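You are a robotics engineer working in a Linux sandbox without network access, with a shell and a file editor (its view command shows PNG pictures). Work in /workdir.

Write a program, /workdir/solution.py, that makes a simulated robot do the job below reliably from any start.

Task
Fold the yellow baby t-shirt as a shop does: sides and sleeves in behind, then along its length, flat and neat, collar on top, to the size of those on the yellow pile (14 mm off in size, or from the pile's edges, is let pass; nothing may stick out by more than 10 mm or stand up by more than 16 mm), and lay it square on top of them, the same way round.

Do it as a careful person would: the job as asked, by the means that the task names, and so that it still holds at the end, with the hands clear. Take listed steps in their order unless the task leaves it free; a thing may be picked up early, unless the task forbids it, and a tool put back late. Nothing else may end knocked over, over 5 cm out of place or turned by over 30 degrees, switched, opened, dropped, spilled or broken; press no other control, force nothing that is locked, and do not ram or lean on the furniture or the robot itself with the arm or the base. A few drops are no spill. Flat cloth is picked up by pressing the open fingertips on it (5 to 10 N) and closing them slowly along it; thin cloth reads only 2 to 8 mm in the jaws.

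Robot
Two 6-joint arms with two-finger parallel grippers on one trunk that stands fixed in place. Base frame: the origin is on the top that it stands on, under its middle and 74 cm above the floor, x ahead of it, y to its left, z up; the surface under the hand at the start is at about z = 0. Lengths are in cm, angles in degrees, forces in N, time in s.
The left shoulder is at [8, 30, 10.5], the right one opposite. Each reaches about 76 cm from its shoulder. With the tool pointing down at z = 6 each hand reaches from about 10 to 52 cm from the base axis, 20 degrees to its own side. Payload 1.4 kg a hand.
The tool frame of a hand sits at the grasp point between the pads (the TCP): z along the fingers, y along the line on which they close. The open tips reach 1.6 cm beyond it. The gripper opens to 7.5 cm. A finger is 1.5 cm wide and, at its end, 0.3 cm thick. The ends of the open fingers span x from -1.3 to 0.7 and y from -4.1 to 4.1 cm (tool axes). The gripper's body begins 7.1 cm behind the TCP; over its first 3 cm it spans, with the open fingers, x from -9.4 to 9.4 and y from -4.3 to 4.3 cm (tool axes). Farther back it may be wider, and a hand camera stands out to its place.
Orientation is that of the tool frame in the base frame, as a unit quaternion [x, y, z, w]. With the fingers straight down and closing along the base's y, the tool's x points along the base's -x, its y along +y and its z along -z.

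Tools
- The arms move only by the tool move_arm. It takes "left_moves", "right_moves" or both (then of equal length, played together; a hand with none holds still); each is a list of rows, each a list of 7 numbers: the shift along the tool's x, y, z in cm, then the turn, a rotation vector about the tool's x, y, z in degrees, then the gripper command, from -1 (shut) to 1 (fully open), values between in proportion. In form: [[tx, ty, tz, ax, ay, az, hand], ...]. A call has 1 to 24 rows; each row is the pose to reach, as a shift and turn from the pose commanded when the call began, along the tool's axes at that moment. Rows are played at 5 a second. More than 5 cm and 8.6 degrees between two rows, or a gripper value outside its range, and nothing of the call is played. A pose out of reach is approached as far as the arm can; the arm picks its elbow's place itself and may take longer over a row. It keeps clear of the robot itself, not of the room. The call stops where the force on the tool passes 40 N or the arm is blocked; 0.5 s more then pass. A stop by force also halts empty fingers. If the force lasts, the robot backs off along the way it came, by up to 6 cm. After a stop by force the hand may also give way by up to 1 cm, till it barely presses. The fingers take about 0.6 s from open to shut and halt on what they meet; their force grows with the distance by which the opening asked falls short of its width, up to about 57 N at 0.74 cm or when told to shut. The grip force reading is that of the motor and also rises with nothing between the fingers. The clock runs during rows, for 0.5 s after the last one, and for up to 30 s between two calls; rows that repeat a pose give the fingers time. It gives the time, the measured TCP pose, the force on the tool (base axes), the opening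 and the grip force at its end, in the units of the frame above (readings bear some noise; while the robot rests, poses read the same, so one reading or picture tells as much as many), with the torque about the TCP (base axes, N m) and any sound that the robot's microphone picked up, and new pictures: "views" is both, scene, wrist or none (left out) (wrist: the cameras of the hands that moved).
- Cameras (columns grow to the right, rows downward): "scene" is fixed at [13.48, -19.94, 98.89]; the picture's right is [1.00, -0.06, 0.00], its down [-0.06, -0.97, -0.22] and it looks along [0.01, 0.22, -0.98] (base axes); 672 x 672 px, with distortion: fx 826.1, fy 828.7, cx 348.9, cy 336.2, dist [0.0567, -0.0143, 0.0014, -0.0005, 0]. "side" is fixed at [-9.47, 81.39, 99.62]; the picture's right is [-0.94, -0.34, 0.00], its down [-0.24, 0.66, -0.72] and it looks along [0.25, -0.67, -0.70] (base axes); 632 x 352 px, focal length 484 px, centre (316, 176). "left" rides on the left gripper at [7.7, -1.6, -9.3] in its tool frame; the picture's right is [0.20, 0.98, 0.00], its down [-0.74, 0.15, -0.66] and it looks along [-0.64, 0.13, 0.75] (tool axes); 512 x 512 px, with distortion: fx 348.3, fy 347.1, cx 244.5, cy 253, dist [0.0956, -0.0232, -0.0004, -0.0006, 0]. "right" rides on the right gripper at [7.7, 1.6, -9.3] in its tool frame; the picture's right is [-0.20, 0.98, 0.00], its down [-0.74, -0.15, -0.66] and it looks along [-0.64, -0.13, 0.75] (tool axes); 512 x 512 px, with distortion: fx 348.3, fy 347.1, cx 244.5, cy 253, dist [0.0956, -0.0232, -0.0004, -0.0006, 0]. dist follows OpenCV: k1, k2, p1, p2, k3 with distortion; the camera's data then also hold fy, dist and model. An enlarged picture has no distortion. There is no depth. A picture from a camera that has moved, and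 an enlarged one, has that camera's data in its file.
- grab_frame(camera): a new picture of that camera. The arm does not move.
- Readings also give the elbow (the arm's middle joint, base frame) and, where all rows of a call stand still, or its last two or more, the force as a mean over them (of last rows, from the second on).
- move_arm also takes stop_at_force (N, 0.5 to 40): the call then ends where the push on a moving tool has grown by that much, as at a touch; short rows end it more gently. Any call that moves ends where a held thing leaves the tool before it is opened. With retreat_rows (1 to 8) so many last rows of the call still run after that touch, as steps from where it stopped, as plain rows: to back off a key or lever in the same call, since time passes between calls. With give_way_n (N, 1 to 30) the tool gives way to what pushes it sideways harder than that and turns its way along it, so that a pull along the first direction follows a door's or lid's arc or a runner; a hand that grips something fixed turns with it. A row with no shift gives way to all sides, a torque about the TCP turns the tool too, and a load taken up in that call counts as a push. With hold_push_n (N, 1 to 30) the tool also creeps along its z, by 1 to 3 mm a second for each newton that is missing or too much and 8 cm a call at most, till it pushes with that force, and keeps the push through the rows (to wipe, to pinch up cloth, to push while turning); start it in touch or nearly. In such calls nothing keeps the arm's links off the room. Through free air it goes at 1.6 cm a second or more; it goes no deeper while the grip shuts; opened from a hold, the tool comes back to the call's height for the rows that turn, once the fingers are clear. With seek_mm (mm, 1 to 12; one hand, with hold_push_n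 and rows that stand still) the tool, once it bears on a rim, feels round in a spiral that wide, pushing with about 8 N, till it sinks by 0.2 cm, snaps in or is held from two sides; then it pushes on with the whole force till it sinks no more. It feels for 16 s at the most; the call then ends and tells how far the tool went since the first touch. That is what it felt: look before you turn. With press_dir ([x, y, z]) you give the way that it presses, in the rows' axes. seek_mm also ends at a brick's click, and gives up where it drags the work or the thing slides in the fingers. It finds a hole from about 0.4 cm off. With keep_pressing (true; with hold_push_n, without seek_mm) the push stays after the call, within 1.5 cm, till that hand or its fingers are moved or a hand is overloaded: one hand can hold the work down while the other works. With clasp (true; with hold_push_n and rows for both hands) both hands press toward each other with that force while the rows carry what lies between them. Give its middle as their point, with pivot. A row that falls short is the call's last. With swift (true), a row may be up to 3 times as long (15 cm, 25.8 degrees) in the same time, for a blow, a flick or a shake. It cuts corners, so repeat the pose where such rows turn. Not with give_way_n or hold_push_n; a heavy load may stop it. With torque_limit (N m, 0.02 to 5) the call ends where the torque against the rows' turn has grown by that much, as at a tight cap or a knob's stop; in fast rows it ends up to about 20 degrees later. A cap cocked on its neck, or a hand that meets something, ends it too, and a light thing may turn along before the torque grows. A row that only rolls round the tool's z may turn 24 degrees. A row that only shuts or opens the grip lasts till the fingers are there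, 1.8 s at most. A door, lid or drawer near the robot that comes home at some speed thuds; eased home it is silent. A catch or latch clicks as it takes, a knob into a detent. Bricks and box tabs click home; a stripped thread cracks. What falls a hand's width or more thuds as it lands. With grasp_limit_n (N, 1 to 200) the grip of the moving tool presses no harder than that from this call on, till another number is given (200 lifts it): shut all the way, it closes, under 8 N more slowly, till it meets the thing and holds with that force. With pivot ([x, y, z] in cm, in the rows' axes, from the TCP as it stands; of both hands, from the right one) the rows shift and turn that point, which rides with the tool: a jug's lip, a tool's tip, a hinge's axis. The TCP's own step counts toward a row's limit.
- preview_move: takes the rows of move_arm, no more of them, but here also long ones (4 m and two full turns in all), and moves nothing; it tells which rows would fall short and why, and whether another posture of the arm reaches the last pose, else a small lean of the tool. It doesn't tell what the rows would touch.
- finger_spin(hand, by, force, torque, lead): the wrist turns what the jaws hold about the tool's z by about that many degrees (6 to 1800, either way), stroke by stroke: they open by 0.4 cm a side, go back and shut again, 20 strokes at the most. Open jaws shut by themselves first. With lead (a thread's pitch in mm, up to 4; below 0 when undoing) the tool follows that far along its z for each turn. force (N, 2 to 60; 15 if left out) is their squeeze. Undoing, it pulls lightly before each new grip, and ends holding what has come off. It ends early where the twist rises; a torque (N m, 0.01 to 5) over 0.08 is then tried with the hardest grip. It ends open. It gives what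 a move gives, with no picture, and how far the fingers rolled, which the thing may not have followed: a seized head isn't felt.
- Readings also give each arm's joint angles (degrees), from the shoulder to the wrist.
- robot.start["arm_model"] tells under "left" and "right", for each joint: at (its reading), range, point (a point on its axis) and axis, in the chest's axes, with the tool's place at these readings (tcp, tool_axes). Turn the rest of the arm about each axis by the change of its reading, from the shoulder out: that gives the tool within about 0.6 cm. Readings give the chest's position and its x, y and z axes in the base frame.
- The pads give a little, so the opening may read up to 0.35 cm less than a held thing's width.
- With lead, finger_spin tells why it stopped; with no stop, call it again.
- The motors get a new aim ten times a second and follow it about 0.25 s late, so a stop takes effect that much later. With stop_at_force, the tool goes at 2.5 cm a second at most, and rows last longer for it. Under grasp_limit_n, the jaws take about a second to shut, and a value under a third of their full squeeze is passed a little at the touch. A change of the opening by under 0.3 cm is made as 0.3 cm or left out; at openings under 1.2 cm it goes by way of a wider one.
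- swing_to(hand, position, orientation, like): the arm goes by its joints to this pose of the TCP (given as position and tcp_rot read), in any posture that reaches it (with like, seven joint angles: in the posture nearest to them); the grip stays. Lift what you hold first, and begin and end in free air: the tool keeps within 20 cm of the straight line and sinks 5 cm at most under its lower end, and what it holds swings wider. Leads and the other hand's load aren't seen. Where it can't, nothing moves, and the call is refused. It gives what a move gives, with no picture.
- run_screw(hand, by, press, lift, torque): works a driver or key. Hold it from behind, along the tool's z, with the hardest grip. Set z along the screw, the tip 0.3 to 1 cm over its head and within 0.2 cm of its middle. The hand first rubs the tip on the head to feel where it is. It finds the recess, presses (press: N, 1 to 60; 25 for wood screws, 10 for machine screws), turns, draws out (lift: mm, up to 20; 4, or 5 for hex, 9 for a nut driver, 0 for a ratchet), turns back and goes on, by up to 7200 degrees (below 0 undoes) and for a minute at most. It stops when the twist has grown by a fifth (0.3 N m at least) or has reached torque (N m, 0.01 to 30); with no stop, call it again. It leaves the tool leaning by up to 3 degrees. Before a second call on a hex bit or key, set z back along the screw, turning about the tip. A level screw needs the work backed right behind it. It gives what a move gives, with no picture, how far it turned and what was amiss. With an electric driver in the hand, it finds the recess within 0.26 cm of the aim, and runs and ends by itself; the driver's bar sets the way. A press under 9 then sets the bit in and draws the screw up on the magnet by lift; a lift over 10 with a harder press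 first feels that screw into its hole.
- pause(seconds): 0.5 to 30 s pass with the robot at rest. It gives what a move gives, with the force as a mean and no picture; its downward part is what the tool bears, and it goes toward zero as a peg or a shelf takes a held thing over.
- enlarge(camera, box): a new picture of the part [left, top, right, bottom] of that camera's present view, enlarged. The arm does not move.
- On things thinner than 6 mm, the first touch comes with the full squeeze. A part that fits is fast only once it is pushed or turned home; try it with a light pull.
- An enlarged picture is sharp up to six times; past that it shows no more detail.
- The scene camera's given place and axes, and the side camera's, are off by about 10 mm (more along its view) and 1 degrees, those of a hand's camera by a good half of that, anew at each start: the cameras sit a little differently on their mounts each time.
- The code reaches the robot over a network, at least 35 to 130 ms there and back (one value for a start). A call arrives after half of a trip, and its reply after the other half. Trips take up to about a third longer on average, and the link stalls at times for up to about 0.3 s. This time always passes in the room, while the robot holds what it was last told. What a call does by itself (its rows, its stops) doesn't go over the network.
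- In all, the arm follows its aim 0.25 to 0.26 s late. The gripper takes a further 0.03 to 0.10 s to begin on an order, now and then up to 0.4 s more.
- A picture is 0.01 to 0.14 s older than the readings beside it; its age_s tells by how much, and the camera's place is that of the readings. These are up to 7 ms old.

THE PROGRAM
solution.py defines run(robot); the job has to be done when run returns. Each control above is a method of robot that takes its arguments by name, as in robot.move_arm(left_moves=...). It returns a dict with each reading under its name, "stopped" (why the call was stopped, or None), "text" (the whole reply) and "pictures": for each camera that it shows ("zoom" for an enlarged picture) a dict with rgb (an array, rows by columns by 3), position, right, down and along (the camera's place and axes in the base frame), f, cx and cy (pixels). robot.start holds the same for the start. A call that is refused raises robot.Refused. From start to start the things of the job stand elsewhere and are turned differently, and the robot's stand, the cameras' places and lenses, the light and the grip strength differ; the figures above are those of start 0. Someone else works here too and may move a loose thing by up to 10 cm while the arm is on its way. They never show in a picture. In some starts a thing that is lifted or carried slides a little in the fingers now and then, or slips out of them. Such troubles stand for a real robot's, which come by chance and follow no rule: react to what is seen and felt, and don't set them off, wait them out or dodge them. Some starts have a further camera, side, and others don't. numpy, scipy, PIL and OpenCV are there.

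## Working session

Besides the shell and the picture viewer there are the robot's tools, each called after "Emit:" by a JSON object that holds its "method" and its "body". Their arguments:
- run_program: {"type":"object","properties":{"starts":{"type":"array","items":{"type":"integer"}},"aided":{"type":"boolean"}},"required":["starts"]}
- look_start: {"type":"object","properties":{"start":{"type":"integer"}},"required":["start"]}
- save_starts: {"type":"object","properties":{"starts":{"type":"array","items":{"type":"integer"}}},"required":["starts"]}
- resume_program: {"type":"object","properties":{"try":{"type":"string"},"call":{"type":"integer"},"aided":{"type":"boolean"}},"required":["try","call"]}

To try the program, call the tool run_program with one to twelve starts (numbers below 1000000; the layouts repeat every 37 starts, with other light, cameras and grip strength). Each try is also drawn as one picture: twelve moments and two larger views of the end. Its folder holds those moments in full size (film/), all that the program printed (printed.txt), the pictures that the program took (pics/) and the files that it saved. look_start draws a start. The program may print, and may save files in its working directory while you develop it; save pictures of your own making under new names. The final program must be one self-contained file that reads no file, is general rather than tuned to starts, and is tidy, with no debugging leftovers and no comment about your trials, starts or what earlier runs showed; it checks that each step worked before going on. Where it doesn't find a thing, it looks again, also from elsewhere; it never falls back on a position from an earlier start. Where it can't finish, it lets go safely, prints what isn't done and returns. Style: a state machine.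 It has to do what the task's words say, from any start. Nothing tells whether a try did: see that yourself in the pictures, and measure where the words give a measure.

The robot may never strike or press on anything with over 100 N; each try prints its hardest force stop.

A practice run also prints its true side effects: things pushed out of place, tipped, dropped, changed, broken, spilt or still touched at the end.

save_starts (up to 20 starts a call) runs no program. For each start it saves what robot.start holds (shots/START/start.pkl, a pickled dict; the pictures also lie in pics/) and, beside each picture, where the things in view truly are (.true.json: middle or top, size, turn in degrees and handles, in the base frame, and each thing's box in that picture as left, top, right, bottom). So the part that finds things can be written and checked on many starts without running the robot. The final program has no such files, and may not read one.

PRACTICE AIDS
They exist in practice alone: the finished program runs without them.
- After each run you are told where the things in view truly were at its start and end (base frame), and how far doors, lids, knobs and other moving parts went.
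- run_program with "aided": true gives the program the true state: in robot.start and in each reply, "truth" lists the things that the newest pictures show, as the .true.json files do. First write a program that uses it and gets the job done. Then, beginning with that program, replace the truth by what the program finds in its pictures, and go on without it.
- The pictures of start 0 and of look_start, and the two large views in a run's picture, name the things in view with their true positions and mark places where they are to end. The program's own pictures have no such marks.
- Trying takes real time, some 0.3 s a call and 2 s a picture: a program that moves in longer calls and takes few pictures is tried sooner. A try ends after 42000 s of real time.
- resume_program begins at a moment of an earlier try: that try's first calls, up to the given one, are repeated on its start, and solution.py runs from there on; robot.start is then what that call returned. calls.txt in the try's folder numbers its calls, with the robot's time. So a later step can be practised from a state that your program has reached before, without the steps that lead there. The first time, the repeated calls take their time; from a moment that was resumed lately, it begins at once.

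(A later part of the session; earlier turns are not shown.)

```bash
cd /workdir && cat src/vision.py
```

```text
from motion import *

# ---------------------------------------------------------------- pictures

UNSEEN, TABLE, CLOTH, OTHER_THING, GREY = range(5)
FINGER_POINT = np.array([.6, .15, 1.6])
CLOTH_HEIGHT = .4


def colour_labels(rgb):
    """Sort pixels by their hue, with the wood of the table as the colour reference."""
    smooth = cv2.GaussianBlur(rgb.astype(np.float32), (0, 0), 1)
    red, green, blue = np.log(smooth + 4).transpose(2, 0, 1)
    cold, warm = green - red, green - blue
    dim = smooth.max(2) < .42 * np.percentile(smooth.max(2), 75)
    off_wood = cold + .45 * warm + .075
    wood = ~dim & (cold < -.1) & (warm > .1) & (warm < .55) & (np.abs(off_wood) < .13)
    wood_warm = .3
    if wood.mean() > .05:
        off_wood, wood_warm = off_wood - np.median(off_wood[wood]), np.median(warm[wood])
    labels = np.full(cold.shape, OTHER_THING, np.uint8)
    labels[(warm > .05) & (off_wood > -.08) & ((off_wood < .065) | (cold < -.14))] = TABLE
    labels[(np.hypot(cold, warm) < .13) | dim] = GREY
    labels[(warm > .37 + wood_warm / 2) & (off_wood > .1) & (cold < -.06) & (smooth.max(2) > 30)] = CLOTH
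    return labels


class View:
    """A picture with its camera."""

    def __init__(self, picture):
        self.rgb, self.position = picture["rgb"], np.array(picture["position"], float)
        self.axes = np.array([picture["right"], picture["down"], picture["along"]], float)
        self.lens = np.array([[picture["f"], 0, picture["cx"]], [0, picture.get("fy", picture["f"]), picture["cy"]],
                              [0, 0, 1]], float)
        self.dist = np.array(picture.get("dist", np.zeros(5)), float)
        self.labels = colour_labels(self.rgb)

    def moved(self, change, pivot=None):
        """The view with its camera shifted (cm) and turned (degrees) about a point."""
        other, turn = copy.copy(self), Rotation.from_rotvec(change[3:], degrees=True)
        pivot = self.position if pivot is None else pivot
        other.position, other.axes = pivot + turn.apply(self.position - pivot) + change[:3], turn.apply(self.axes)
        return other

    def blank(self, frame, half, height):
        """Leave out what a box standing on the table covers in the picture."""
        steps = np.linspace(-1, 1, 9)
        across, along, up = (a.ravel() for a in np.meshgrid(steps * half[0], steps * half[1], (0, height)))
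        points = np.c_[frame.point(across, along), up]
        points = points[(points - self.position) @ self.axes[2] > 2]
        if len(points):
            hull = cv2.convexHull(np.clip(self.pixels(points), -2000, 2000).astype(np.int32))
            cv2.fillConvexPoly(self.labels, hull, GREY)
        return self

    def blank_balls(self, centres, radii):
        for centre, radius in zip(centres, radii):
            depth = (centre - self.position) @ self.axes[2]
            if depth > radius:
                cv2.circle(self.labels, np.clip(self.pixels(centre), -5000, 5000).astype(int).tolist(),
                           int(self.lens[0, 0] * radius / depth), GREY, -1)

    def sees(self, points):
        pixels = self.pixels(points)
        return np.all((pixels > 0) & (pixels < self.rgb.shape[1::-1]))

    def pixels(self, points):
        local = (points - self.position) @ self.axes.T
        flat = local[..., :2] / np.maximum(local[..., 2:], 1e-3)
        square = np.minimum((flat ** 2).sum(-1, keepdims=True), 2)
        flat = flat * (1 + self.dist[0] * square + self.dist[1] * square ** 2)
        return flat * np.diag(self.lens)[:2] + self.lens[:2, 2]

    def rays(self, pixels):
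        flat = cv2.undistortPoints(np.array(pixels, float).reshape(-1, 1, 2), self.lens, self.dist)[:, 0]
        return np.c_[flat, np.ones(len(flat))]

    def ground(self, rays, height):
        """Where rays meet a level plane."""
        rays = rays @ self.axes
        return self.position[:2] + rays[:, :2] * (height - self.position[2]) / np.minimum(rays[:, 2:], -.05)


def footprint():
    """Points and outward normals on the outlines of the robot's pole foot and arm plates."""
    marks = [(*at(5.2 * way - [.1, 0], .6), *way) for way in heading(np.arange(-110, 111, 10))]
    for sign in (1, -1):
        for end in (9.96, -9.96):
            marks += [(6 + x, sign * 30 + end, .2, 0, np.sign(end)) for x in np.linspace(-2.5, 2.5, 9)]
            marks += [(6 + 3.4 * x, sign * 30 + share * end, .2, x, 0)
                      for x in (1, -1) for share in np.linspace(.55, .9, 6)]
    marks = np.array(marks)
    return marks[:, :3], np.c_[marks[:, 3:], np.zeros(len(marks))]


class Calibration:
    """The scene camera's true place, told by where the robot's own feet show in its picture."""

    def __init__(self, picture):
        given = View(picture)
        grey = ndimage.binary_closing(given.labels == GREY, iterations=4, border_value=1)
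        self.gap = np.where(grey, .5 - ndimage.distance_transform_edt(grey), ndimage.distance_transform_edt(~grey) - .5)
        marks, normals = footprint()
        shifts = np.stack(np.meshgrid(*[np.arange(-6, 6.1, .3)] * 2, [0]), -1).reshape(-1, 1, 3)

        def on_edge(view, points):
            return (self.gaps(view, points + .8 * normals) > 0) & (self.gaps(view, points - .8 * normals) < 0)

        self.change = np.r_[shifts[np.argmax(on_edge(given, marks - shifts).sum(1)), 0], 0, 0, 0]
        for _ in range(3):
            shown = marks[on_edge(given.moved(self.change), marks)]
            self.change = optimize.least_squares(lambda change: np.r_[
                np.arcsinh(self.gaps(given.moved(change), shown)) / 2, change / [1.2, 1.2, 3, 1.2, 1.2, 1.2]],
                self.change).x

    def gaps(self, view, points):
        """Pixels from the edge of something grey, below zero on it."""
        pixels = np.moveaxis(view.pixels(points)[..., ::-1], -1, 0)
        return ndimage.map_coordinates(self.gap, pixels, order=1)

    def view(self, picture):
        return View(picture).moved(self.change)


def fingertip_pixel(view, expected):
    """The point of the dark finger that reaches up into a wrist picture near the expected pixel."""
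    left, top = np.maximum(np.round(expected).astype(int) - [45, 45], 0)
    patch = cv2.GaussianBlur(view.rgb[top:top + 130, left:left + 90].max(2), (0, 0), 1)
    dark = patch < (np.percentile(patch[:40], 30) + np.percentile(patch[90:], 15)) / 2
    parts = ndimage.label(dark)[0]
    rows, columns = np.nonzero(parts == np.argmax(np.bincount(parts[-1], minlength=2)[1:]) + 1)
    if len(rows) < 400 or rows.min() < 3:
        return None
    return np.array([left + columns[rows <= rows.min() + 2].mean(), top + rows.min()])


def mount_error(view, position, rotation, opening):
    """How far a wrist camera sits from its given place, in its own axes, told by the fingertips."""
    tips = position + rotation.apply((FINGER_POINT + [0, opening / 2, 0]) * [[1, 1, 1], [1, -1, 1]])
    seen = [fingertip_pixel(view, pixel) for pixel in view.pixels(tips)]
    if any(pixel is None for pixel in seen):
        return None
    fit = optimize.least_squares(lambda shift: np.r_[
        (view.pixels(tips - shift @ view.axes) - seen).ravel() / 2, shift / .6], np.zeros(3))
    return fit.x if fit.cost < 15 else None


# ---------------------------------------------------------------- the table from above

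CELL = .2
GRID = np.stack(np.meshgrid(np.arange(-8, 64, CELL), np.arange(-68, 68, CELL), indexing="ij"), -1)


def cells(points):
    return np.moveaxis((np.asarray(points)[..., :2] - GRID[0, 0]) / CELL, -1, 0)


def look_up(grid, points, order=0):
    return ndimage.map_coordinates(grid, cells(points), order=order, mode="nearest")


def disc(radius):
    return cv2.getStructuringElement(cv2.MORPH_ELLIPSE, (2 * round(radius / CELL) + 1,) * 2)


def grown(mask, radius):
    return cv2.dilate(mask.astype(np.uint8), disc(radius)) > 0


def shrunk(mask, radius):
    return ~grown(~mask, radius)


class Map:
    """Labels and colours on a level plane; each view fills in what is still hidden."""

    def __init__(self, views, height=CLOTH_HEIGHT):
        self.height, self.labels = height, np.full(GRID.shape[:2], UNSEEN, np.uint8)
        self.rgb, self.view = np.zeros((*GRID.shape[:2], 3), np.uint8), views[0]
        for view in views:
            self.add(view)

    def add(self, view):
        points = np.dstack([GRID, np.full(GRID.shape[:2], self.height)])
        pixels = view.pixels(points).astype(np.float32)
        labels = cv2.remap(view.labels, pixels, None, cv2.INTER_NEAREST)
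        labels[np.linalg.norm(GRID - view.position[:2], axis=-1) > 2.2 * (view.position[2] - self.height)] = UNSEEN
        hidden = grown(shrunk(np.isin(self.labels, (UNSEEN, GREY)), 2.5), 3)
        fill = (self.labels == UNSEEN) | (hidden & ~np.isin(labels, (UNSEEN, GREY)))
        self.labels[fill] = labels[fill]
        self.rgb[fill] = cv2.remap(view.rgb, pixels, None, cv2.INTER_LINEAR)[fill]

    def far_edge(self):
        """How far ahead the table is seen to end; endless where the picture ends first."""
        middle = self.labels[:, np.abs(GRID[0, :, 1]) < 20]
        seen, top = (middle != UNSEEN).mean(1), np.isin(middle, (TABLE, CLOTH)).mean(1)
        beyond = (GRID[:, 0, 0] > 35) & (seen > .2) & (top < .3 * seen)
        return GRID[np.argmax(beyond), 0, 0] if beyond.any() else np.inf

    def shapes(self):
        """The pieces of yellow cloth, largest first; a print on them counts as cloth."""
        cloth = grown(shrunk(self.labels == CLOTH, .2), .2)
        plain = grown(shrunk((self.labels == TABLE) & ~grown(cloth, .2), .4), .6)
        if not cloth.any():
            return []
        plain |= self.rgb.max(2) < .6 * np.median(self.rgb.max(2)[cloth])
        parts, count = ndimage.label(~plain & ~cloth)
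        small = np.bincount(parts.ravel()) * CELL ** 2 < 70
        prints = small[parts] & shrunk(grown(cloth, 4), 4)
        parts, count = ndimage.label(ndimage.binary_fill_holes(cloth | grown(shrunk(prints, .2), .4) & ~plain))
        areas = np.bincount(parts.ravel()) * CELL ** 2
        return [Shape(parts == i, self) for i in np.argsort(-areas[1:]) + 1 if areas[i] > 60]


class Shape:
    """One piece of cloth on a map."""

    def __init__(self, mask, table):
        self.mask, self.map = mask, table
        self.area, self.centre = mask.sum() * CELL ** 2, GRID[mask].mean(0)
        self.gap = cv2.GaussianBlur(CELL * np.where(mask, .5 - ndimage.distance_transform_edt(mask),
                                                    ndimage.distance_transform_edt(~mask) - .5), (0, 0), 1)
        contour = max(cv2.findContours(mask.astype(np.uint8), cv2.RETR_EXTERNAL, cv2.CHAIN_APPROX_NONE)[0], key=len)
        ring = ndimage.gaussian_filter1d(GRID[contour[:, 0, 1], contour[:, 0, 0]], 1.5, axis=0, mode="wrap")
        along = np.r_[0, np.cumsum(np.linalg.norm(np.diff(ring, axis=0), axis=1))]
        ring = np.array([np.interp(np.arange(0, along[-1], .25), along, column) for column in ring.T]).T
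        tangent = bearing(np.roll(ring, -2, 0) - np.roll(ring, 2, 0))
        self.outward = heading(tangent - 90)
        self.outline = ring + CELL / 2 * self.outward
        self.hidden = grown(shrunk(np.isin(table.labels, (UNSEEN, GREY)) & ~mask, .6), 1.2)
        self.seen = ~look_up(self.hidden, self.outline)

    def gaps(self, points):
        """Distance outside the outline; below zero inside."""
        return look_up(self.gap, points, 1)

    def farthest(self, direction):
        return self.outline[np.argmax(self.outline @ direction)]

    def edge(self, start, direction):
        """Where a line from inside leaves the cloth."""
        line = start + np.arange(0, 30, .05)[:, None] * direction
        inside = np.flatnonzero(self.gaps(line) < 0)
        return line[inside[-1] if len(inside) else 0]

    def reach(self, frame, sign, low, high):
        """How far out the cloth goes to one side of a frame, between two places along it."""
        across, along = frame.local(self.outline).T
        return (sign * across[(along > low) & (along < high)]).max(initial=0)

    def top(self):
        """The top of a stack, without the sides that the camera sees below it."""
        eye = self.map.view.position
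        foot = GRID + (eye[:2] - GRID) * (self.map.height - 1) / (eye[2] - 1)
        mask = self.mask & look_up(self.mask | self.hidden, foot)
        return Shape(mask, self.map) if mask.sum() > .3 * self.mask.sum() else self

    def print_frame(self):
        """Where the print shows, and which way is up by it: the duck sits above blue waves."""
        red, green, blue = np.log(self.map.rgb + 4.).transpose(2, 0, 1)
        spots = shrunk(self.mask, .4) & (green > np.median(green[self.mask]) - .5)
        pale = spots & (green - blue < .45 * np.median((green - blue)[self.mask]))
        white = shrunk(pale & (green > np.median(green[self.mask]) + .08), .2)
        waves = pale & (green < np.median(green[self.mask]) + .05) & (red - green < .04) & ~grown(white, .6)
        if white.sum() * CELL ** 2 < .5:
            return None
        centre = GRID[white].mean(0)
        below = GRID[waves].mean(0) if waves.sum() * CELL ** 2 > .3 else self.centre
        return Frame(centre, bearing(centre - below))

    def straight_run(self, start, step, longest=10):
        """How far the outline goes on straight from one of its points."""
        points = np.take(self.outline, start + step * np.arange(2, 4 * longest + 1), axis=0, mode="wrap")
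        for count in range(4, len(points)):
            if np.abs((points[:count] - points[0]) @ heading(bearing(points[count] - points[0]) + 90)).max() > .5:
                break
        return (count + 2) / 4

    def cuffs(self):
        """Corners with a stitch line along a short end and a long straight side: (score, corner, end, side)."""
        ring, shade = self.outline, np.log(self.map.rgb[..., :2].sum(2) + 10.)
        bend = wrap(bearing(np.roll(ring, -6, 0) - ring) - bearing(ring - np.roll(ring, 6, 0)))
        found = []
        for i in np.flatnonzero((bend == ndimage.maximum_filter1d(bend, 11, mode="wrap")) & (bend > 40) & self.seen):
            for step in (1, -1):
                end, side = (unit(ring[(i + far) % len(ring)] - ring[(i + near) % len(ring)])
                             for near, far in ((2 * step, 9 * step), (-2 * step, -14 * step)))
                inward = heading(bearing(end) + 90 * step)
                depths, runs = np.meshgrid(np.arange(.5, 2.6, .1), np.arange(.4, 2.2, .2))
                valley = 0
                for skew in (-.25, 0, .25):
                    spots = (ring[(i + 2 * step) % len(ring)] + runs[..., None] * end
                             + (depths + skew * (runs - 1.3))[..., None] * inward)
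                    profile = look_up(shade, spots, 1)
                    dips = np.minimum(profile[:, :-8], profile[:, 8:]) - profile[:, 4:-4]
                    valley = max(valley, np.percentile(dips, 25, axis=0).max())
                score = ((.2 + min(valley / .06, 1)) * (min(self.straight_run(i, -step), 8) / 8) ** 2
                         * (1 if self.straight_run(i, step) < 9 else .3) * (1 if abs(end @ side) < .6 else .3))
                found.append((score, ring[i], end, side))
        return found

    def both_cuffs(self, frame):
        """The likeliest cuff far out on each side of a frame, its left one first."""
        found, pair = self.cuffs(), []
        for sign in (1, -1):
            widest = (sign * frame.local(self.outline)[:, 0]).max()
            pair.append(max(found, key=lambda c: (c[0] + .1) * np.exp((sign * frame.local(c[1])[0] - widest) / 4)))
        return pair


# ---------------------------------------------------------------- fitting outlines

class Pattern:
    """A symmetric outline, from named edges of its left half that run from the hem to the collar."""

    def __init__(self, *edges):
        points, normals, names = [], [], []
        for name, start, end in edges:
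            count = max(2, round(distance(start, end) / .8))
            points += list(np.linspace(start, end, 2 * count + 1)[1::2])
            normals += [heading(bearing(np.subtract(end, start)) - 90)] * count
            names += [name] * count
        self.points, self.normals = (np.vstack([half, np.multiply(half, [-1, 1])]) for half in (points, normals))
        self.names = np.array(names * 2)

    def misses(self, shape, frame):
        """How far each point of the pattern lies outside the cloth."""
        return shape.gaps(frame.point(*self.points.T))

    def fit(self, shape, angles=np.arange(0, 360, 10), trusted=None, side=0):
        """The frame in which the pattern, or its trusted edges, best matches the cloth."""
        use = np.isin(self.names, trusted or self.names) & (side * self.points[:, 0] >= -5)
        points, normals = self.points[use], self.normals[use]
        shifts = np.stack(np.meshgrid(*[np.arange(-12, 12.1, 1.2)] * 2), -1).reshape(-1, 1, 2)
        trials = []
        for angle in angles:
            frame = Frame(shape.centre, angle)
            frame = Frame(frame.point(*-self.points.mean(0)), angle)
            outer, inner = (frame.point(*(points + depth * normals)[::2].T) + shifts for depth in (1, -1))
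            miss = np.abs(look_up(shape.gap, outer) - 1) + np.abs(look_up(shape.gap, inner) + 1)
            cost = np.where(look_up(shape.hidden, outer), 2, np.minimum(miss, 4)).mean(1)
            trials.append((cost.min(), *(frame.origin + shifts[np.argmin(cost), 0]), angle))

        def misses(pose):
            spots = Frame(pose[:2], pose[2]).point(*points.T)
            return np.r_[np.where(look_up(shape.hidden, spots), .6, shape.gaps(spots)), (pose - guess) / 30]

        fits = []
        for _, *guess in sorted(trials)[:3]:
            pose = np.array(guess)
            for scale in (1, .4):
                fit = optimize.least_squares(misses, pose, loss="cauchy", f_scale=scale, x_scale=[1, 1, 4])
                pose = fit.x
            fits.append((fit.cost, *pose))
        _, x, y, angle = min(fits)
        return Frame((x, y), angle)

    def share(self, shape, frame, names=None, side=0, within=1.3):
        """The share of the visible points of some edges that lie on the outline."""
        use = np.isin(self.names, names or self.names) & (side * self.points[:, 0] >= 0)
        use &= ~look_up(shape.hidden, frame.point(*self.points.T))
        return np.mean(np.abs(self.misses(shape, frame)[use]) < within) if use.any() else 0


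def register(view, tip, shape, reach, search):
    """Lay a wrist view over a shape: the corrected view, its shift at the fingertips, and how well it fits."""
    height = shape.map.height
    cloth = ndimage.binary_fill_holes(cv2.morphologyEx((view.labels == CLOTH).astype(np.uint8), cv2.MORPH_OPEN,
                                                       np.ones((5, 5), np.uint8)))
    bare = cv2.erode(((view.labels != GREY) & ~cloth).astype(np.uint8), np.ones((7, 7), np.uint8)) > 0
    edge = cloth & ~ndimage.binary_erosion(cloth, border_value=1) & ndimage.binary_dilation(bare, iterations=7)
    lattice = np.zeros_like(cloth)
    lattice[4::9, 4::9] = True

    def rays_of(mask, every=1):
        pixels = np.argwhere(mask)[::every, ::-1]
        rays = view.rays(pixels) if len(pixels) else np.zeros((0, 3))
        return rays[np.linalg.norm(view.ground(rays, height) - tip[:2], axis=1) < reach]

    edges, inside, outside = rays_of(edge, 3), rays_of(cloth & lattice), rays_of(bare & lattice)
    if len(edges) < 20:
        return view, np.zeros(2), 0
    shifts = np.stack(np.meshgrid(*[np.arange(-search, search + .1, .5)] * 2), -1).reshape(-1, 1, 2)
    cost = .01 * (shifts[:, 0] ** 2).sum(1) / search
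    for rays, low, high, sign in ((edges, -1.5, 1.5, 1), (inside, 0, 1.5, 1), (outside, -1.5, 0, 1)):
        if len(rays):
            spots = view.ground(rays, height) + shifts
            miss = np.abs(np.clip(look_up(shape.gap, spots), low, high))
            cost = cost + np.where(look_up(shape.hidden, spots), .4 * (low < 0 < high), miss).mean(1)
    change = np.r_[shifts[np.argmin(cost), 0], 0, 0, 0, 0]
    guess, spread = change.copy(), np.array([1, 1, .4, 3, 3, 3])
    edges = edges[~look_up(shape.hidden, view.moved(change, tip).ground(edges, height))]
    if len(edges) < 20:
        return view, np.zeros(2), 0
    weights = np.sqrt(40 / len(edges))

    def misses(change):
        return shape.gaps(view.moved(change, tip).ground(edges, height))

    for scale in (.8, .3):
        change = optimize.least_squares(lambda c: np.r_[
            weights * np.sign(misses(c)) * np.sqrt(np.log1p((misses(c) / scale) ** 2)), (c - guess) / spread],
            change, x_scale=spread).x
    return view.moved(change, tip), change[:2], np.mean(np.abs(misses(change)) < .4)
```

```bash
cd /workdir && cat src/hands.py
```

```text
from vision import *

# ---------------------------------------------------------------- handling cloth

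EMPTY = .1
HOVER, PRESS = 2.2, -.8
WIDE = 7.5
SCOOP_LEAN, FLIP_SKEW = 34, 17
CAMERA, SIGHT = np.array([7.7, -1.6, -9.3]), np.array([-.46, .09, .88])
PARK = np.array([15, 50, 14])
DIAMOND = np.array([[1, 0, 0], [0, 1, 0], [-1, 0, 0], [0, -1, 0]])


class Grip:
    """Where a hand takes the cloth: a point on its edge, the way into it, how deep, and the fingers' lean that way."""

    firm = TOUCH

    def __init__(self, point, inward, bite=2, opening=4, lean=0):
        self.point, self.inward, self.opening = np.array(point), np.array(inward), opening
        self.jaws, self.lean = bearing(inward), self.inward * lean
        self.sweep = at(self.inward * opening / 4, 0)
        self.held = self.point + self.inward * bite
        self.shut = self.held - self.sweep[:2]

    def approach(self, hover=HOVER):
        """Stops high above the cloth, twice just over it for a look and a correction, and pressing on it."""
        over = Stop(at(self.shut, hover), self.jaws, self.firm, self.lean, 14)
        return [Stop(at(self.shut, 8), self.jaws), over, over,
                Stop(at(self.shut, PRESS), self.jaws, self.firm, self.lean, 6)]


class Scoop(Grip):
    """A leaning grip whose lower finger slides in under a thick edge while the upper one comes straight down."""

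    firm = LEVEL

    def __init__(self, point, inward, depth):
        cosine, sine = heading(SCOOP_LEAN)
        opening = (depth + 1.2) / cosine
        super().__init__(point, inward, depth, opening, SCOOP_LEAN)
        self.sweep, self.shut = at(self.inward * cosine, -sine) * opening / 2, self.held


def arc(start, end, jaws, rise, rest, swing=0, tilt=0, lean=0, roll=0):
    """Stops that carry a held edge over in a bow."""
    middle, way, radius = (start + end) / 2, unit(end - start), distance(start, end) / 2
    return [Stop(at(middle - way * radius * np.cos(np.pi * share) + swing * np.sin(np.pi * share),
                    .4 + (rest - .4) * share + rise * radius * np.sin(np.pi * share)),
                 jaws + roll * share, STEADY, lean - way * tilt * share, speed=14) for share in (.2, .4, .6, .8, 1)]


def leaving(stop, way):
    """Two stops that lead opened fingers off the cloth."""
    return [Stop(stop.tip + at(way, .3 * np.linalg.norm(way)), stop.jaws, STEADY, stop.lean, speed=10),
            Stop(stop.tip + at(1.7 * way, 6), stop.jaws, HOLD, .7 * stop.lean)]


def side_scoops(shape, frame, along, depth, skew=0):
    """Scoops on both side edges, their fingers turned by skew away from the collar."""
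    sides = {h: frame.side(h) * frame.left for h in HANDS}
    return {h: Scoop(shape.edge(frame.point(0, along), side), heading(skew) @ [-side, -frame.up], depth)
            for h, side in sides.items()}


def tipped(frame, across, along, height, raised, slope, speed):
    """A stop for a hand holding a side of face-down cloth whose collar end is raised about the frame's across line.

    The fingers point into the cloth at a slope out of its plane, so the cloth bends at the jaws but is not twisted.
    """
    lengthwise, face = (heading(raised - turn) @ [at(frame.up, 0), [0, 0, 1]] for turn in (0, 90))
    inward = heading(FLIP_SKEW) @ [at(-np.sign(across) * frame.left, 0), -lengthwise]
    fingers, width = heading(slope) @ [inward, face], np.cross(face, inward)
    yaw, *lean = tool_turns(Rotation.from_matrix(np.c_[width, np.cross(fingers, width), fingers]))
    return Stop(at(frame.point(across, along), height), yaw - 90, EXACT, lean, speed)


class Hands(Motion):
    """Looking, pinching and pressing."""

    def __init__(self, robot):
        super().__init__(robot)
        self.calibration = Calibration(robot.start["pictures"]["scene"])
        self.mount = {h: np.zeros(3) for h in HANDS}

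    def park(self):
        """Both arms out to their sides, clear of the scene camera's view."""
        places = {h: PARK * [1, SIDE[h], 1] for h in HANDS}
        paths = {h: [Stop(at(self.aim[h], max(self.aim[h][2], 13)), self.aim[h][3] + 90, LOOSE, self.aim[h][4:] / 2),
                     Stop(places[h])] for h in HANDS if distance(self.aim[h][:3], places[h]) > 2}
        if paths:
            self.go(paths)
        self.settle()

    def scene(self):
        view = self.calibration.view(self.robot.grab_frame(camera="scene")["pictures"]["scene"])
        for hand in HANDS:
            view.blank_balls(self.balls(hand, self.aim[hand])[6:], RADII[6:] + .5)
        return view

    def wrist(self, hand):
        """The view of a hand's camera after the last move, set right by the fingertips in it."""
        view = View(self.reading.get("pictures", {}).get(hand) or self.robot.grab_frame(camera=hand)["pictures"][hand])
        error = mount_error(view, np.array(self.reading[hand + "_position"]),
                            Rotation.from_quat(self.reading[hand + "_tcp_rot"]), self.opening(hand))
        if error is not None:
            self.mount[hand] = error
        return view.moved(np.r_[self.mount[hand] @ view.axes, 0, 0, 0])

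    def overlook(self, point):
        """The view of the nearer hand's camera from straight above a point, as high as the arm can hold it."""
        hand = "left" if point[1] > 5 else "right"
        point = point + max(25 - distance(point, self.arm[hand].base), 0) * unit(point - self.arm[hand].base)
        camera, sight = CAMERA * [1, SIDE[hand], 1] - TIP, SIGHT * [1, SIDE[hand], 1]
        level = Rotation.align_vectors([[0, 0, -1]], [sight])[0]
        rotations = Rotation.from_euler("z", np.arange(0, 360, 10)[:, None], degrees=True) * level
        for height in range(35, 24, -1):
            tips = at(point, height) - rotations.apply(camera)
            _, margin, balls = self.arm[hand].solve(tips, rotations.as_matrix())
            room = np.minimum.reduce([margin / 3, body_gap(balls), FARTHEST_X - (balls[..., 0] + RADII).max(1) + 2])
            if room.max() > 2.5:
                break
        best = np.argmax(room)
        yaw, *lean = tool_turns(rotations[best])
        self.go({hand: [Stop(tips[best], yaw - 90, AIMED, lean)]}, opening=WIDE, views="wrist")
        return self.wrist(hand)

    def offset(self, hand, shape):
        """How far the cloth near a hovering hand lies from where the scene picture had it."""
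        view, tip = self.wrist(hand).blank(self.pile, PILE_HALF + 1.5, PILE_HEIGHT + .5), self.tip(hand)
        doubt = 2 if shape.map.view.sees(tip + DIAMOND * 4) else 3
        _, shift, fit = register(view, tip, shape, 8, doubt)
        self.log('REG', hand, shift.round(1), round(fit, 2))
        return -shift if fit > .8 and np.linalg.norm(shift) < doubt else np.zeros(2)

    def confirm(self, shape):
        """Make sure that the cloth still lies where it was seen."""
        now = Map([self.scene()], shape.map.height)
        probes = shape.outline[shape.seen], shape.outward[shape.seen]
        inside, outside = (look_up(now.labels, probes[0] + depth * probes[1]) for depth in (-1.5, 1.5))
        before = look_up(shape.map.labels, probes[0] + 1.5 * probes[1])
        if np.mean((inside == TABLE) | ((outside == CLOTH) & (before == TABLE))) > .12:
            raise Trouble("the shirt has been moved")

    def plan_grips(self, paths, grips, pressing):
        """Plan with the hands where their jaws will shut, then set them back by the sweep until they press."""
        plan = self.plan(paths)
        for hand, grip in grips.items():
            plan.nodes[hand][1:plan.marks[pressing] + 1, :3] -= grip.sweep
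        return plan

    def take(self, paths, grips, shape, thin=True):
        """Pinch at the paths' fourth stop and return the rest; thin cloth is first checked with the wrist cameras."""
        self.play(self.plan_grips(paths, grips, 3), 1, opening=max(g.opening for g in grips.values()),
                  views="wrist" if thin else "none")
        self.confirm(shape)
        shifts = {h: at(self.offset(h, shape) + self.aim[h][:2] - self.tip(h)[:2], 0) if thin else 0 for h in grips}
        plan = self.plan_grips({h: [stop.shifted(shifts[h]) for stop in paths[h][2:]] for h in grips}, grips, 1)
        self.play(plan, 1)
        self.pinch(grips)
        return plan

    def touch(self, hands, lag):
        """Lower the hands until the table holds each back by about this much."""
        for _ in range(3):
            missing = {h: lag - (self.tip(h)[2] - self.aim[h][2]) for h in hands}
            deeper = {h: (0, 0, -gap) for h, gap in missing.items() if gap > .35}
            if deeper:
                self.shift(deeper, rows=2)

    def pinch(self, grips):
        """Close pressing fingers along the cloth; where they stay empty, reach a little farther in."""
        scooping = any(isinstance(g, Scoop) for g in grips.values())
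        rows = 5 if scooping else 2
        for attempt in range(3):
            if attempt:
                self.shift({h: (0, 0, 0) for h in grips}, opening=max(g.opening for g in grips.values()))
                self.shift({h: at(.4 * g.inward, 3) - g.sweep for h, g in grips.items()}, rows=2)
                self.shift({h: at(.4 * g.inward, -3.1) for h, g in grips.items()}, rows=3)
            self.touch(grips, 1.4 if scooping else .8)
            if scooping:
                self.send({h: np.r_[self.aim[h][:2], self.tip(h)[2] + .1, self.aim[h][3:]]
                           + np.linspace(0, np.r_[g.sweep[:2], .1, 0, 0, 0], 4) for h, g in grips.items()})
            self.shift({h: g.sweep * ([0, 0, 1] if scooping else 1) for h, g in grips.items()},
                       rows=rows, opening=0, over=rows)
            grips = {h: g for h, g in grips.items() if self.opening(h) < EMPTY}
            if not grips:
                return
        raise Trouble("the fingers do not get hold of the cloth")

    def let_go(self, plan, opening=2):
        """Carry on to the last stop but two, open the fingers there, and lead them away."""
        self.play(plan, -3)
        self.shift({h: (0, 0, 0) for h in plan.nodes}, opening=opening)
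        self.play(plan)

    def drag(self, way, height, turn=0):
        """Press open fingertips on something and draw it along, with the hand and jaws' line that suit best."""
        lengths = np.r_[0, np.cumsum(np.linalg.norm(np.diff(way, axis=0), axis=1))]
        plans, start, shares = [], way[0], lengths / max(lengths[-1], 1e-6)
        for hand in (h for h in HANDS if distance(self.arm[h].base, start) < 55):
            for jaws in self.arm[hand].radial(np.mean(way, 0)) - turn / 2 + np.array([90, 45, 0, -45]):
                plans.append(self.plan({hand: [
                    Stop(at(start, height + 8), jaws), Stop(at(start, height + 4), jaws, TOUCH, speed=14),
                    *(Stop(at(point, height), jaws + turn * share, TOUCH, speed=8) for point, share in zip(way, shares)),
                    Stop(at(way[-1], height + 8), jaws + turn, HOLD)]}))
        if not plans:
            raise Trouble("something lies out of reach")
        self.play(min(plans, key=lambda plan: plan.cost), opening=WIDE)

    def pressing(self, frame, spots, floor, toward):
        """A plan for one hand that comes down at each of some places in a frame, and slides to the same in another."""
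        hand = min(HANDS, key=lambda h: abs(distance(self.arm[h].base, frame.point(*np.mean(spots, 0))) - 30))
        path = [Stop(at(frame.point(*spots[0]), floor + 8), frame.angle + 90)]
        for spot in spots:
            path += [Stop(at(place.point(*spot), floor + height), frame.angle + 90, TOUCH, speed=speed)
                     for place, height, speed in ((frame, 4.5, 22), (frame, 0, 10), (toward, -.05, 3), (toward, 4.5, 22))]
        return self.plan({hand: path})

    def pat(self, frame, spots, floor, opening, toward=None):
        """Press cloth flat with two fingertips; with a second frame, inch it over to there."""
        self.play(self.pressing(frame, spots, floor, toward or frame), opening=opening)

    def stretch(self, frame, spots, floor):
        """Draw slack out of cloth by spreading two pressing fingertips on it."""
        plan = self.pressing(frame, spots, floor, frame)
        for i in range(len(spots)):
            self.play(plan, 4 * i + 2, opening=4.2)
            self.shift({h: (0, 0, 0) for h in plan.nodes}, rows=2, opening=WIDE, over=2)
            self.play(plan, 4 * i + 4)
```

```bash
cd /workdir && cat src/job.py
```

```text
from hands import *

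# ---------------------------------------------------------------- the job

SHIRT_LENGTH = 33.8
FLAT = Pattern(("hem", (0, 0), (12.5, 0)), ("side", (12.5, 0), (12.9, 19.7)), ("sleeve", (12.9, 19.7), (16.3, 19.3)),
               ("sleeve", (16.3, 19.3), (20.1, 25.2)), ("sleeve", (20.1, 25.2), (13.2, 29.6)),
               ("shoulder", (13.2, 29.6), (6.2, 32.1)), ("collar", (6.2, 32.1), (4.4, SHIRT_LENGTH)),
               ("collar", (4.4, SHIRT_LENGTH), (0, 32.8)))
BODY_ONLY = Pattern(("hem", (0, 0), (12.5, 0)), ("side", (12.5, 0), (12.8, 14)))
STRIP = Pattern(("hem", (0, 0), (8, 0)), ("side", (8, 0), (8, 31)), ("shoulder", (8, 31), (6.2, 32.1)),
                ("collar", (6.2, 32.1), (4.4, SHIRT_LENGTH)), ("collar", (4.4, SHIRT_LENGTH), (0, 32.8)))
FOLDED = Pattern(("crease", (0, -8.3), (6.5, -8.1)), ("side", (6.9, -7.4), (7.8, 5.6)),
                 ("shoulder", (7.6, 5.9), (4.4, 8.3)), ("neck", (4.4, 8.3), (0, 7.3)))
PACKET = Pattern(("crease", (0, -8.6), (7.6, -8.6)), ("side", (8, -8), (8, 6)), ("hem", (7.6, 7), (0, 7.8)))
PRINT_PLACE = (.6, -4.4)
PACKET_HEIGHT = 2
SIDE_CREASE, HALF_WIDTH, HEM_SHORT, COLLAR_BEYOND, LEAN = 9.2, 8, 1.6, 4.3, 55
NEAR = np.arange(-30, 31, 10)
PATS = [(across * (-1) ** row, along) for row, along in enumerate((0, -3.3, -6.3, 3, 5.5)) for across in (2.7, -2.7)]
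TOP_PATS = [(across * (-1) ** row, along) for row, along in enumerate((-1, -4, -7, 2, 5)) for across in (2.4, -2.4)]
HEM_PATH = ((26, 22, HOLD, 16), (34, 37, LOOSE, 16), (34, 36.9, LOOSE, .2), (42, 37, LOOSE, 8), (42, 36.9, LOOSE, .1),
            (32, 29.5, LOOSE, 8), (21, 19, HOLD, 8), (11, 9, HOLD, 12), (4, 3.2, HOLD, 12))
SIDE_PATS = [(6.8, along) for along in (17, 22, 27)] + [(0, 27), (0, 23)] + [(-6.8, along) for along in (27, 22, 17)]
GRIP_BELOW, END_SLOPE, REST, SINK, AHEAD = 4.2, 16, 1.2, .8, 10
SEARCH_PLACES = [(x, y) for x in (22, 40) for y in (0, 22, -22)]


def folded_shirt(shapes, within=1):
    """The frame of a shop-folded shirt on top of a pile, and the share of its outline that shows."""
    found = [(0, None)]
    for shape in shapes[:3]:
        shape = shape.top()
        duck = shape.print_frame()
        if duck is None or shape.area > 400:
            continue
        for turn in (0, 90, 180, 270):
            frame = FOLDED.fit(shape, duck.angle + turn + np.arange(-40, 41, 10))
            share = FOLDED.share(shape, frame, within=within)
            if distance(frame.local(duck.origin), PRINT_PLACE) < 1 + within and share > .75:
                found.append((share * np.mean(~look_up(shape.hidden, frame.point(*FOLDED.points.T))), frame))
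    return max(found, key=lambda f: f[0])[::-1]


def reach_across(frame):
    """Half the extent of a pile along y."""
    return np.abs([frame.left[1], frame.up[1]]) @ PILE_HALF


class Job(Hands):
    """Each state looks, acts and returns the next state; None ends the job."""

    def __init__(self, robot):
        super().__init__(robot)
        self.home = self.place = self.edge = self.shape = self.frame = None
        self.open_sides, self.toward_robot, self.pile_view = [], False, None

    @property
    def loaded(self):
        return self.pile_top > PILE_HEIGHT

    # -------- finding things

    def find_pile(self, just_moved=False):
        """Look for the pile from above, and with the hands' cameras if too little of it shows."""
        self.park()
        shapes = Map([self.scene()], self.pile_top - .4).shapes()
        frame, shown = folded_shirt(shapes, 1.8 if self.loaded else 1)
        if shown < .7:
            blobs = [s.centre for s in shapes if abs(s.centre[1]) > 15]
            guesses = [f.origin for f in (frame, self.pile) if f] + sorted(blobs, key=lambda b: -abs(b[1]))[:1]
            frame = self.search_pile(guesses + [np.array([25, y]) for y in (48, -48, 32, -32)])
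        if self.home is None:
            self.home = frame
        elif not just_moved and distance(frame.origin, self.pile.origin) > 3:
            self.home = Frame(self.home.origin + frame.origin - self.pile.origin,
                              self.home.angle + frame.angle - self.pile.angle)
        self.pile = frame

    def search_pile(self, guesses):
        for point in guesses:
            for _ in range(3):
                shapes = Map([self.overlook(point)], self.pile_top - .4).shapes()
                frame, _ = folded_shirt(shapes, 1.8 if self.loaded else 1)
                near = [s.centre for s in shapes if distance(s.centre, point) < 20]
                if frame and distance(frame.origin, point) < 3.5:
                    return frame
                if not near:
                    break
                point = frame.origin if frame else near[0]
        raise Trouble("the pile is not found")

    def find_shirt(self, height=CLOTH_HEIGHT):
        """Look from above, and with the hands' cameras wherever the shirt goes out of that picture."""
        self.park()
        table = Map([self.scene().blank(self.pile, PILE_HALF + 1.2, PILE_HEIGHT)], height)
        looked = [self.pile.origin]
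        while len(looked) < 6:
            shape = next(iter(table.shapes()), None)
            places = SEARCH_PLACES if shape is None else (shape.outline + 3 * shape.outward)[~shape.seen]
            places = np.array([p for p in places if p[0] > 12 and min(distance(p, q) for q in looked) > 11])
            if len(places) < (1 if shape is None else 8):
                break
            near = np.linalg.norm(places[:, None] - places, axis=-1) < 10
            looked.append(places[near[np.argmax(near.sum(1))]].mean(0))
            view = self.overlook(looked[-1]).blank(self.pile, PILE_HALF + 2, PILE_HEIGHT)
            table.add(view if shape is None else register(view, at(looked[-1], 0), shape, 22, 3)[0])
        if not table.shapes():
            raise Trouble("the shirt is not found")
        return table.shapes()[0]

    def move_pile(self, target, turn=0):
        """Slide the whole pile, by a way that keeps clear of the arms' feet, and look where it has got to."""
        pile, self.pile = self.pile, None
        (x, y), way = pile.origin, [pile.origin, target]
        if abs(y) > 15 > abs(target[1]):
            way[1:1] = np.array([(max(x, 24), np.clip(y, -38, 38)), (24, 26 * np.sign(y)), (18, 11 * np.sign(y))]
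                                if target[0] < 23 else [(target[0] + 1, np.clip(y, -23, 23))])
        onward = unit(target - way[-2])
        way[-1:] = [target + 2.4 * onward, target - .3 * onward] if self.loaded else [target + 1.5 * onward]
        try:
            self.drag(way, PILE_HEIGHT - 1, turn * (1.2 if self.loaded else 1.5))
        finally:
            self.pile = Frame(target, pile.angle)
        self.find_pile(just_moved=True)

    # -------- states

    def survey(self):
        """Find the pile and choose where the shirt is to lie face down, making room for its sleeves."""
        self.find_pile()
        self.toward_robot = self.home.up[0] < 0
        side = np.sign(self.pile.origin[1])
        room = abs(self.pile.origin[1]) - reach_across(self.pile)
        if room < 20.5:
            self.move_pile(self.pile.origin + [0, side * (23 - room)])
            return self.survey
        self.park()
        self.edge = min(Map([self.scene()], 0).far_edge(), 50)
        self.place = Frame((np.clip(self.edge - SHIRT_LENGTH - 2, 8, 10), side * min(room - 24, 0)), 0)
        return self.look_over

    def look_over(self):
        """Tell whether the shirt lies flat on its face, or with its hem straight and free, or neither."""
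        shape = self.shape = self.find_shirt()
        face_up = shape.print_frame() is not None
        frame = self.frame = FLAT.fit(shape, NEAR, ("hem", "side", "shoulder", "collar"))
        shares = [FLAT.share(shape, frame, (edge,), sign, 1.5) for edge in ("hem", "side", "shoulder", "collar")
                  for sign in (1, -1)]
        sleeves = [shape.reach(frame, sign, 15, 32) for sign in (1, -1)]
        if shape.area > 700: self.log("NOTE flat", round(min(shares), 1), np.round(sleeves, 1), round(shape.area))
        if not face_up and min(shares) > .6 and min(sleeves) > 17.8:
            self.open_sides = sorted(HANDS, key=lambda h: sleeves[HANDS.index(h)])
            return self.fold_side
        frame = self.frame = BODY_ONLY.fit(shape, 180 + NEAR)
        corners = shape.gaps(frame.point(np.array([12.2, -12.2]), np.zeros(2)))
        if shape.area > 420: self.log("NOTE rect", round(BODY_ONLY.share(shape, frame), 2), corners.round(1))
        if shape.area > 420 and BODY_ONLY.share(shape, frame) > .9 and corners.max() < 1.3:
            return self.turn_over
        return self.spread

    def spread(self):
        """Lift the shirt by its cuffs and lay it out face up, hem away from the robot, its collar part under it."""
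        shape, middle = self.shape, np.array([27, self.place.origin[1]])
        front = shape.print_frame() or Frame(shape.centre, 180)
        cuffs, grips, paths = dict(zip(HANDS, shape.both_cuffs(front)[::-1])), {}, {}
        askew = wrap(90 - bearing(cuffs["left"][1] - cuffs["right"][1]))
        for hand, (_, corner, end, side) in cuffs.items():
            grip = grips[hand] = Grip(corner + 1.3 * end, side, 2.2)
            y, stop = middle[1] + 18.2 * SIDE[hand], min(self.edge, 45) - 23
            top, turn = np.array([stop + 14, y]), wrap(-90 * SIDE[hand] - grip.jaws)
            jaws = grip.jaws + turn
            paths[hand] = grip.approach() + [
                Stop(at(grip.held, 5), grip.jaws, HOLD), Stop(at((grip.held + top) / 2, 15), jaws - turn / 2, LOOSE),
                Stop(at(top, 31), jaws, LOOSE), Stop((stop + 28, y, 30), jaws, LOOSE, speed=14),
                Stop((stop + 28, y, 29.9), jaws, LOOSE, speed=.2),
                Stop((stop + 13.8, y, 13), jaws, HOLD, speed=14), Stop((stop + 2.5, y, 3), jaws, HOLD, speed=14),
                Stop((stop, y, 1.3), jaws, HOLD, (0, -15 * SIDE[hand]), speed=12)]
            paths[hand] += leaving(paths[hand][-1], np.array([0, SIDE[hand]]))
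        plan = self.plan(paths) if abs(askew) < 35 else None
        if plan is None or plan.clash > -.3 or plan.cost > 100:
            self.drag([shape.centre, middle], 0, np.clip(1.15 * askew, -130, 130))
        else:
            self.let_go(self.take(paths, grips, shape), 2.5)
        return self.look_over

    def turn_over(self):
        """Lift the shirt by its hem and lay it face down, drawing it toward the robot."""
        shape, body, grips, paths = self.shape, self.frame, {}, {}
        hem = np.array([shape.edge(body.point(across, 6), -body.up) for across in np.arange(-13, 13.1, .2)])
        straight = hem[np.abs(body.local(hem)[:, 1]) < .8]
        for hand in HANDS:
            end = straight[np.argmax(SIDE[hand] * straight[:, 1])] - 1.3 * body.side(hand) * body.left
            grips[hand] = Grip(shape.edge(end + 3 * body.up, -body.up), body.up)
        half = distance(grips["left"].point, grips["right"].point) / 2 + 1.3
        for hand, grip in grips.items():
            across, jaws = SIDE[hand] * half, grip.jaws + wrap(-body.angle, 180)
            paths[hand] = grip.approach() + [Stop(at(grip.held + body.up, 7), grip.jaws, HOLD, speed=16)] + [
                Stop(at(self.place.point(across, along), height), jaws, firm, speed=speed)
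                for along, height, firm, speed in HEM_PATH]
            paths[hand].append(Stop(at(self.place.point(across - .3 * SIDE[hand], 1), 1.2), jaws, HOLD, (10, 0), 10))
            paths[hand] += leaving(paths[hand][-1], -self.place.up)
        self.let_go(self.take(paths, grips, shape))
        return self.look_over

    def flip(self, hand, point, crease, rise, ahead=0, swing=0):
        """Take a point of a side's edge and lay it over a crease along the shirt."""
        frame = self.frame
        grip, (across, along) = Grip(point, -SIDE[hand] * frame.left), frame.local(point)
        target = frame.point(2 * SIDE[hand] * crease - across, along + ahead)
        way = unit(target - point)
        path = grip.approach() + arc(point + .8 * way, target - .8 * way, grip.jaws, rise, 1, swing * frame.up, 15)
        self.let_go(self.take({hand: path + leaving(path[-1], way)}, {hand: grip}, self.shape))

    def fold_side(self):
        """Fold one side and its sleeve onto the back, by the cuff."""
        hand, crease = self.open_sides[0], SIDE_CREASE
        if len(self.open_sides) == 1:
            crease += np.clip(HALF_WIDTH - self.shape.reach(self.frame, -SIDE[hand], 16, 28), -1, 1)
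        self.flip(hand, self.shape.farthest(SIDE[hand] * self.frame.left), crease, 1.1, ahead=2.2, swing=-3.3)
        self.open_sides.pop(0)
        return self.check_sides

    def check_sides(self):
        """Measure how far the folded sides reach."""
        shape = self.shape = self.find_shirt(.7)
        if self.open_sides:
            self.frame = FLAT.fit(shape, NEAR, ("hem", "side", "shoulder", "collar"), SIDE[self.open_sides[0]])
        else:
            self.frame = STRIP.fit(shape, NEAR)
        for hand in set(HANDS) - set(self.open_sides):
            self.log("NOTE", hand[0], np.round([shape.reach(self.frame, SIDE[hand], a, a + 5) for a in (0, 8, 16, 21, 26)], 1))
        return self.fold_side if self.open_sides else self.press_sides

    def press_sides(self):
        """Pat the side folds and the sleeves down, so that they keep their place."""
        self.pat(self.frame, SIDE_PATS, 0, 2.6)
        return self.fold_length

    def fold_length(self):
        """Take the hem by both sides and lay it on the shoulders."""
        shape = self.shape = self.find_shirt(.7)
        strip = STRIP.fit(shape, NEAR)
        top = strip.local(shape.outline)[:, 1].max()
        grips, paths = side_scoops(shape, strip, 2, 1.8), {}
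        half = distance(grips["left"].shut, grips["right"].shut) / 2
        for hand, grip in grips.items():
            end = strip.point(SIDE[hand] * min(half, 6.4), top - HEM_SHORT - 2)
            paths[hand] = grip.approach(2.5) + [Stop(at(grip.shut, 1), grip.jaws, STEADY, grip.lean, speed=9)]
            paths[hand] += arc(grip.shut, end, grip.jaws, .6, 2.6, lean=LEAN * grip.inward, roll=180 * SIDE[hand])
            paths[hand] += leaving(paths[hand][-1], -2.2 * grip.inward)
        self.let_go(self.take(paths, grips, shape, thin=False))
        self.frame = strip.shifted(0, top - PILE_HALF[1])
        return self.press

    def find_packet(self):
        """The frame in the middle of the folded shirt, and its half sizes."""
        shape = self.shape = self.find_shirt(PACKET_HEIGHT - .5)
        frame = PACKET.fit(shape, self.frame.angle + np.arange(-40, 41, 10))
        outline = frame.local(shape.outline)
        low, high = outline.min(0), outline.max(0)
        self.frame = frame.shifted(*(low + high) / 2)
        self.log("NOTE K", (high - low).round(1), round(self.frame.angle))
        return self.frame, (high - low) / 2

    def press(self):
        """Pat the folds down."""
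        packet, _ = self.find_packet()
        self.pat(packet, PATS, 0, WIDE)
        return self.turn_packet

    def stations(self):
        """Where the folded shirt and the pile are to lie, in line and crease to crease, for turning it over."""
        side = np.sign(self.home.origin[1])
        if self.toward_robot:
            return Frame((37, -9 * side), 0), Frame((18, 0), 180)
        return Frame((17.5, 0), 180), Frame((37.5, 0), 0)

    def turn_packet(self):
        """Slide the folded shirt to its station."""
        packet, goal = self.find_packet()[0], self.stations()[0]
        turn = wrap(goal.angle - packet.angle)
        if abs(turn) < 8 and distance(packet.origin, goal.origin) < 2:
            return self.fetch_pile
        if abs(turn) > 100:
            turn, goal = turn / 2, Frame((28, 0), 0)
        self.drag([packet.origin, goal.origin], .2, 1.05 * turn)
        self.frame = Frame(goal.origin, packet.angle + turn)
        return self.turn_packet

    def fetch_pile(self):
        """Slide the pile to its station."""
        self.find_pile()
        goal = self.stations()[1]
        turn = wrap(goal.angle - self.pile.angle, 180)
        if distance(self.pile.origin, goal.origin) < 2 and abs(turn) < 7:
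            return self.stack
        self.move_pile(goal.origin, turn)
        return self.fetch_pile

    def stack(self):
        """Lift the folded shirt by its shoulders and hem together, and turn it over onto the pile."""
        packet, half = self.find_packet()
        view = self.overlook(self.pile.origin).blank(packet, half + 1.5, 0)
        self.pile_view = folded_shirt(Map([view], PILE_HEIGHT - .6).shapes())[0]
        if self.pile_view is None or distance(self.pile_view.origin, self.pile.origin) > 3:
            return self.fetch_pile
        self.park()
        goal = self.pile.shifted(0, 0, wrap(packet.angle - self.pile.angle) - wrap(packet.angle - self.pile.angle, 180))
        grips, paths = side_scoops(self.shape, packet, half[1] - GRIP_BELOW, 3, FLIP_SKEW), {}
        slopes = [90 - SCOOP_LEAN, 15 if self.toward_robot else -10, -END_SLOPE]
        for hand, grip in grips.items():
            across, along = packet.local(grip.shut)
            drop, top = along + half[1], PILE_HEIGHT + REST
            lift = [(packet, drop * heading(raised) + [-half[1], 1], raised, 12) for raised in (0, 30, 60)]
            carry = [(packet, (-half[1] + 1, top + drop), 90, 12), (goal, (half[1] - .5, top + drop), 90, 10)]
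            lay = [(goal, drop * heading(raised) + [half[1], top - SINK * np.sin(np.radians(raised))], min(raised + AHEAD, 180), 7)
                   for raised in (100, 120, 140, 160, 180)]
            paths[hand] = grip.approach(2.5) + [
                tipped(frame, across, *place, raised, np.interp(raised, [0, 90, 180], slopes), speed)
                for frame, place, raised, speed in lift + carry + lay]
            paths[hand] += leaving(paths[hand][-1], -3.5 * unit(paths[hand][-1].lean))
        self.let_go(self.take(paths, grips, self.shape, thin=False), 2.2)
        self.pile_top = PILE_HEIGHT + PACKET_HEIGHT
        return self.smooth

    def smooth(self):
        """Draw the front smooth and pat it down."""
        self.stretch(self.pile, [(0, along) for along in (3, 0, -3.5, -6.5)], PILE_HEIGHT + .2)
        self.pat(self.pile, TOP_PATS, PILE_HEIGHT + .1, WIDE)
        return self.square_up

    def square_up(self):
        """Measure the shirt against the pile under it, and inch it over where it lies off."""
        self.park()
        shape = Map([self.overlook(self.pile.origin)], PILE_HEIGHT + 1.2).shapes()[0]
        outline = self.pile_view.local(shape.outline[shape.seen])
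        low, high = outline.min(0), outline.max(0)
        self.log("NOTE Q", low.round(1), high.round(1))
        return self.put_back

    def put_back(self):
        """Slide the pile back to its place."""
        turn = wrap(self.home.angle - self.pile.angle)
        if distance(self.pile.origin, self.home.origin) < 2 and abs(turn) < 15:
            self.park()
            return None
        self.move_pile(self.home.origin, turn)
        return self.put_back
```

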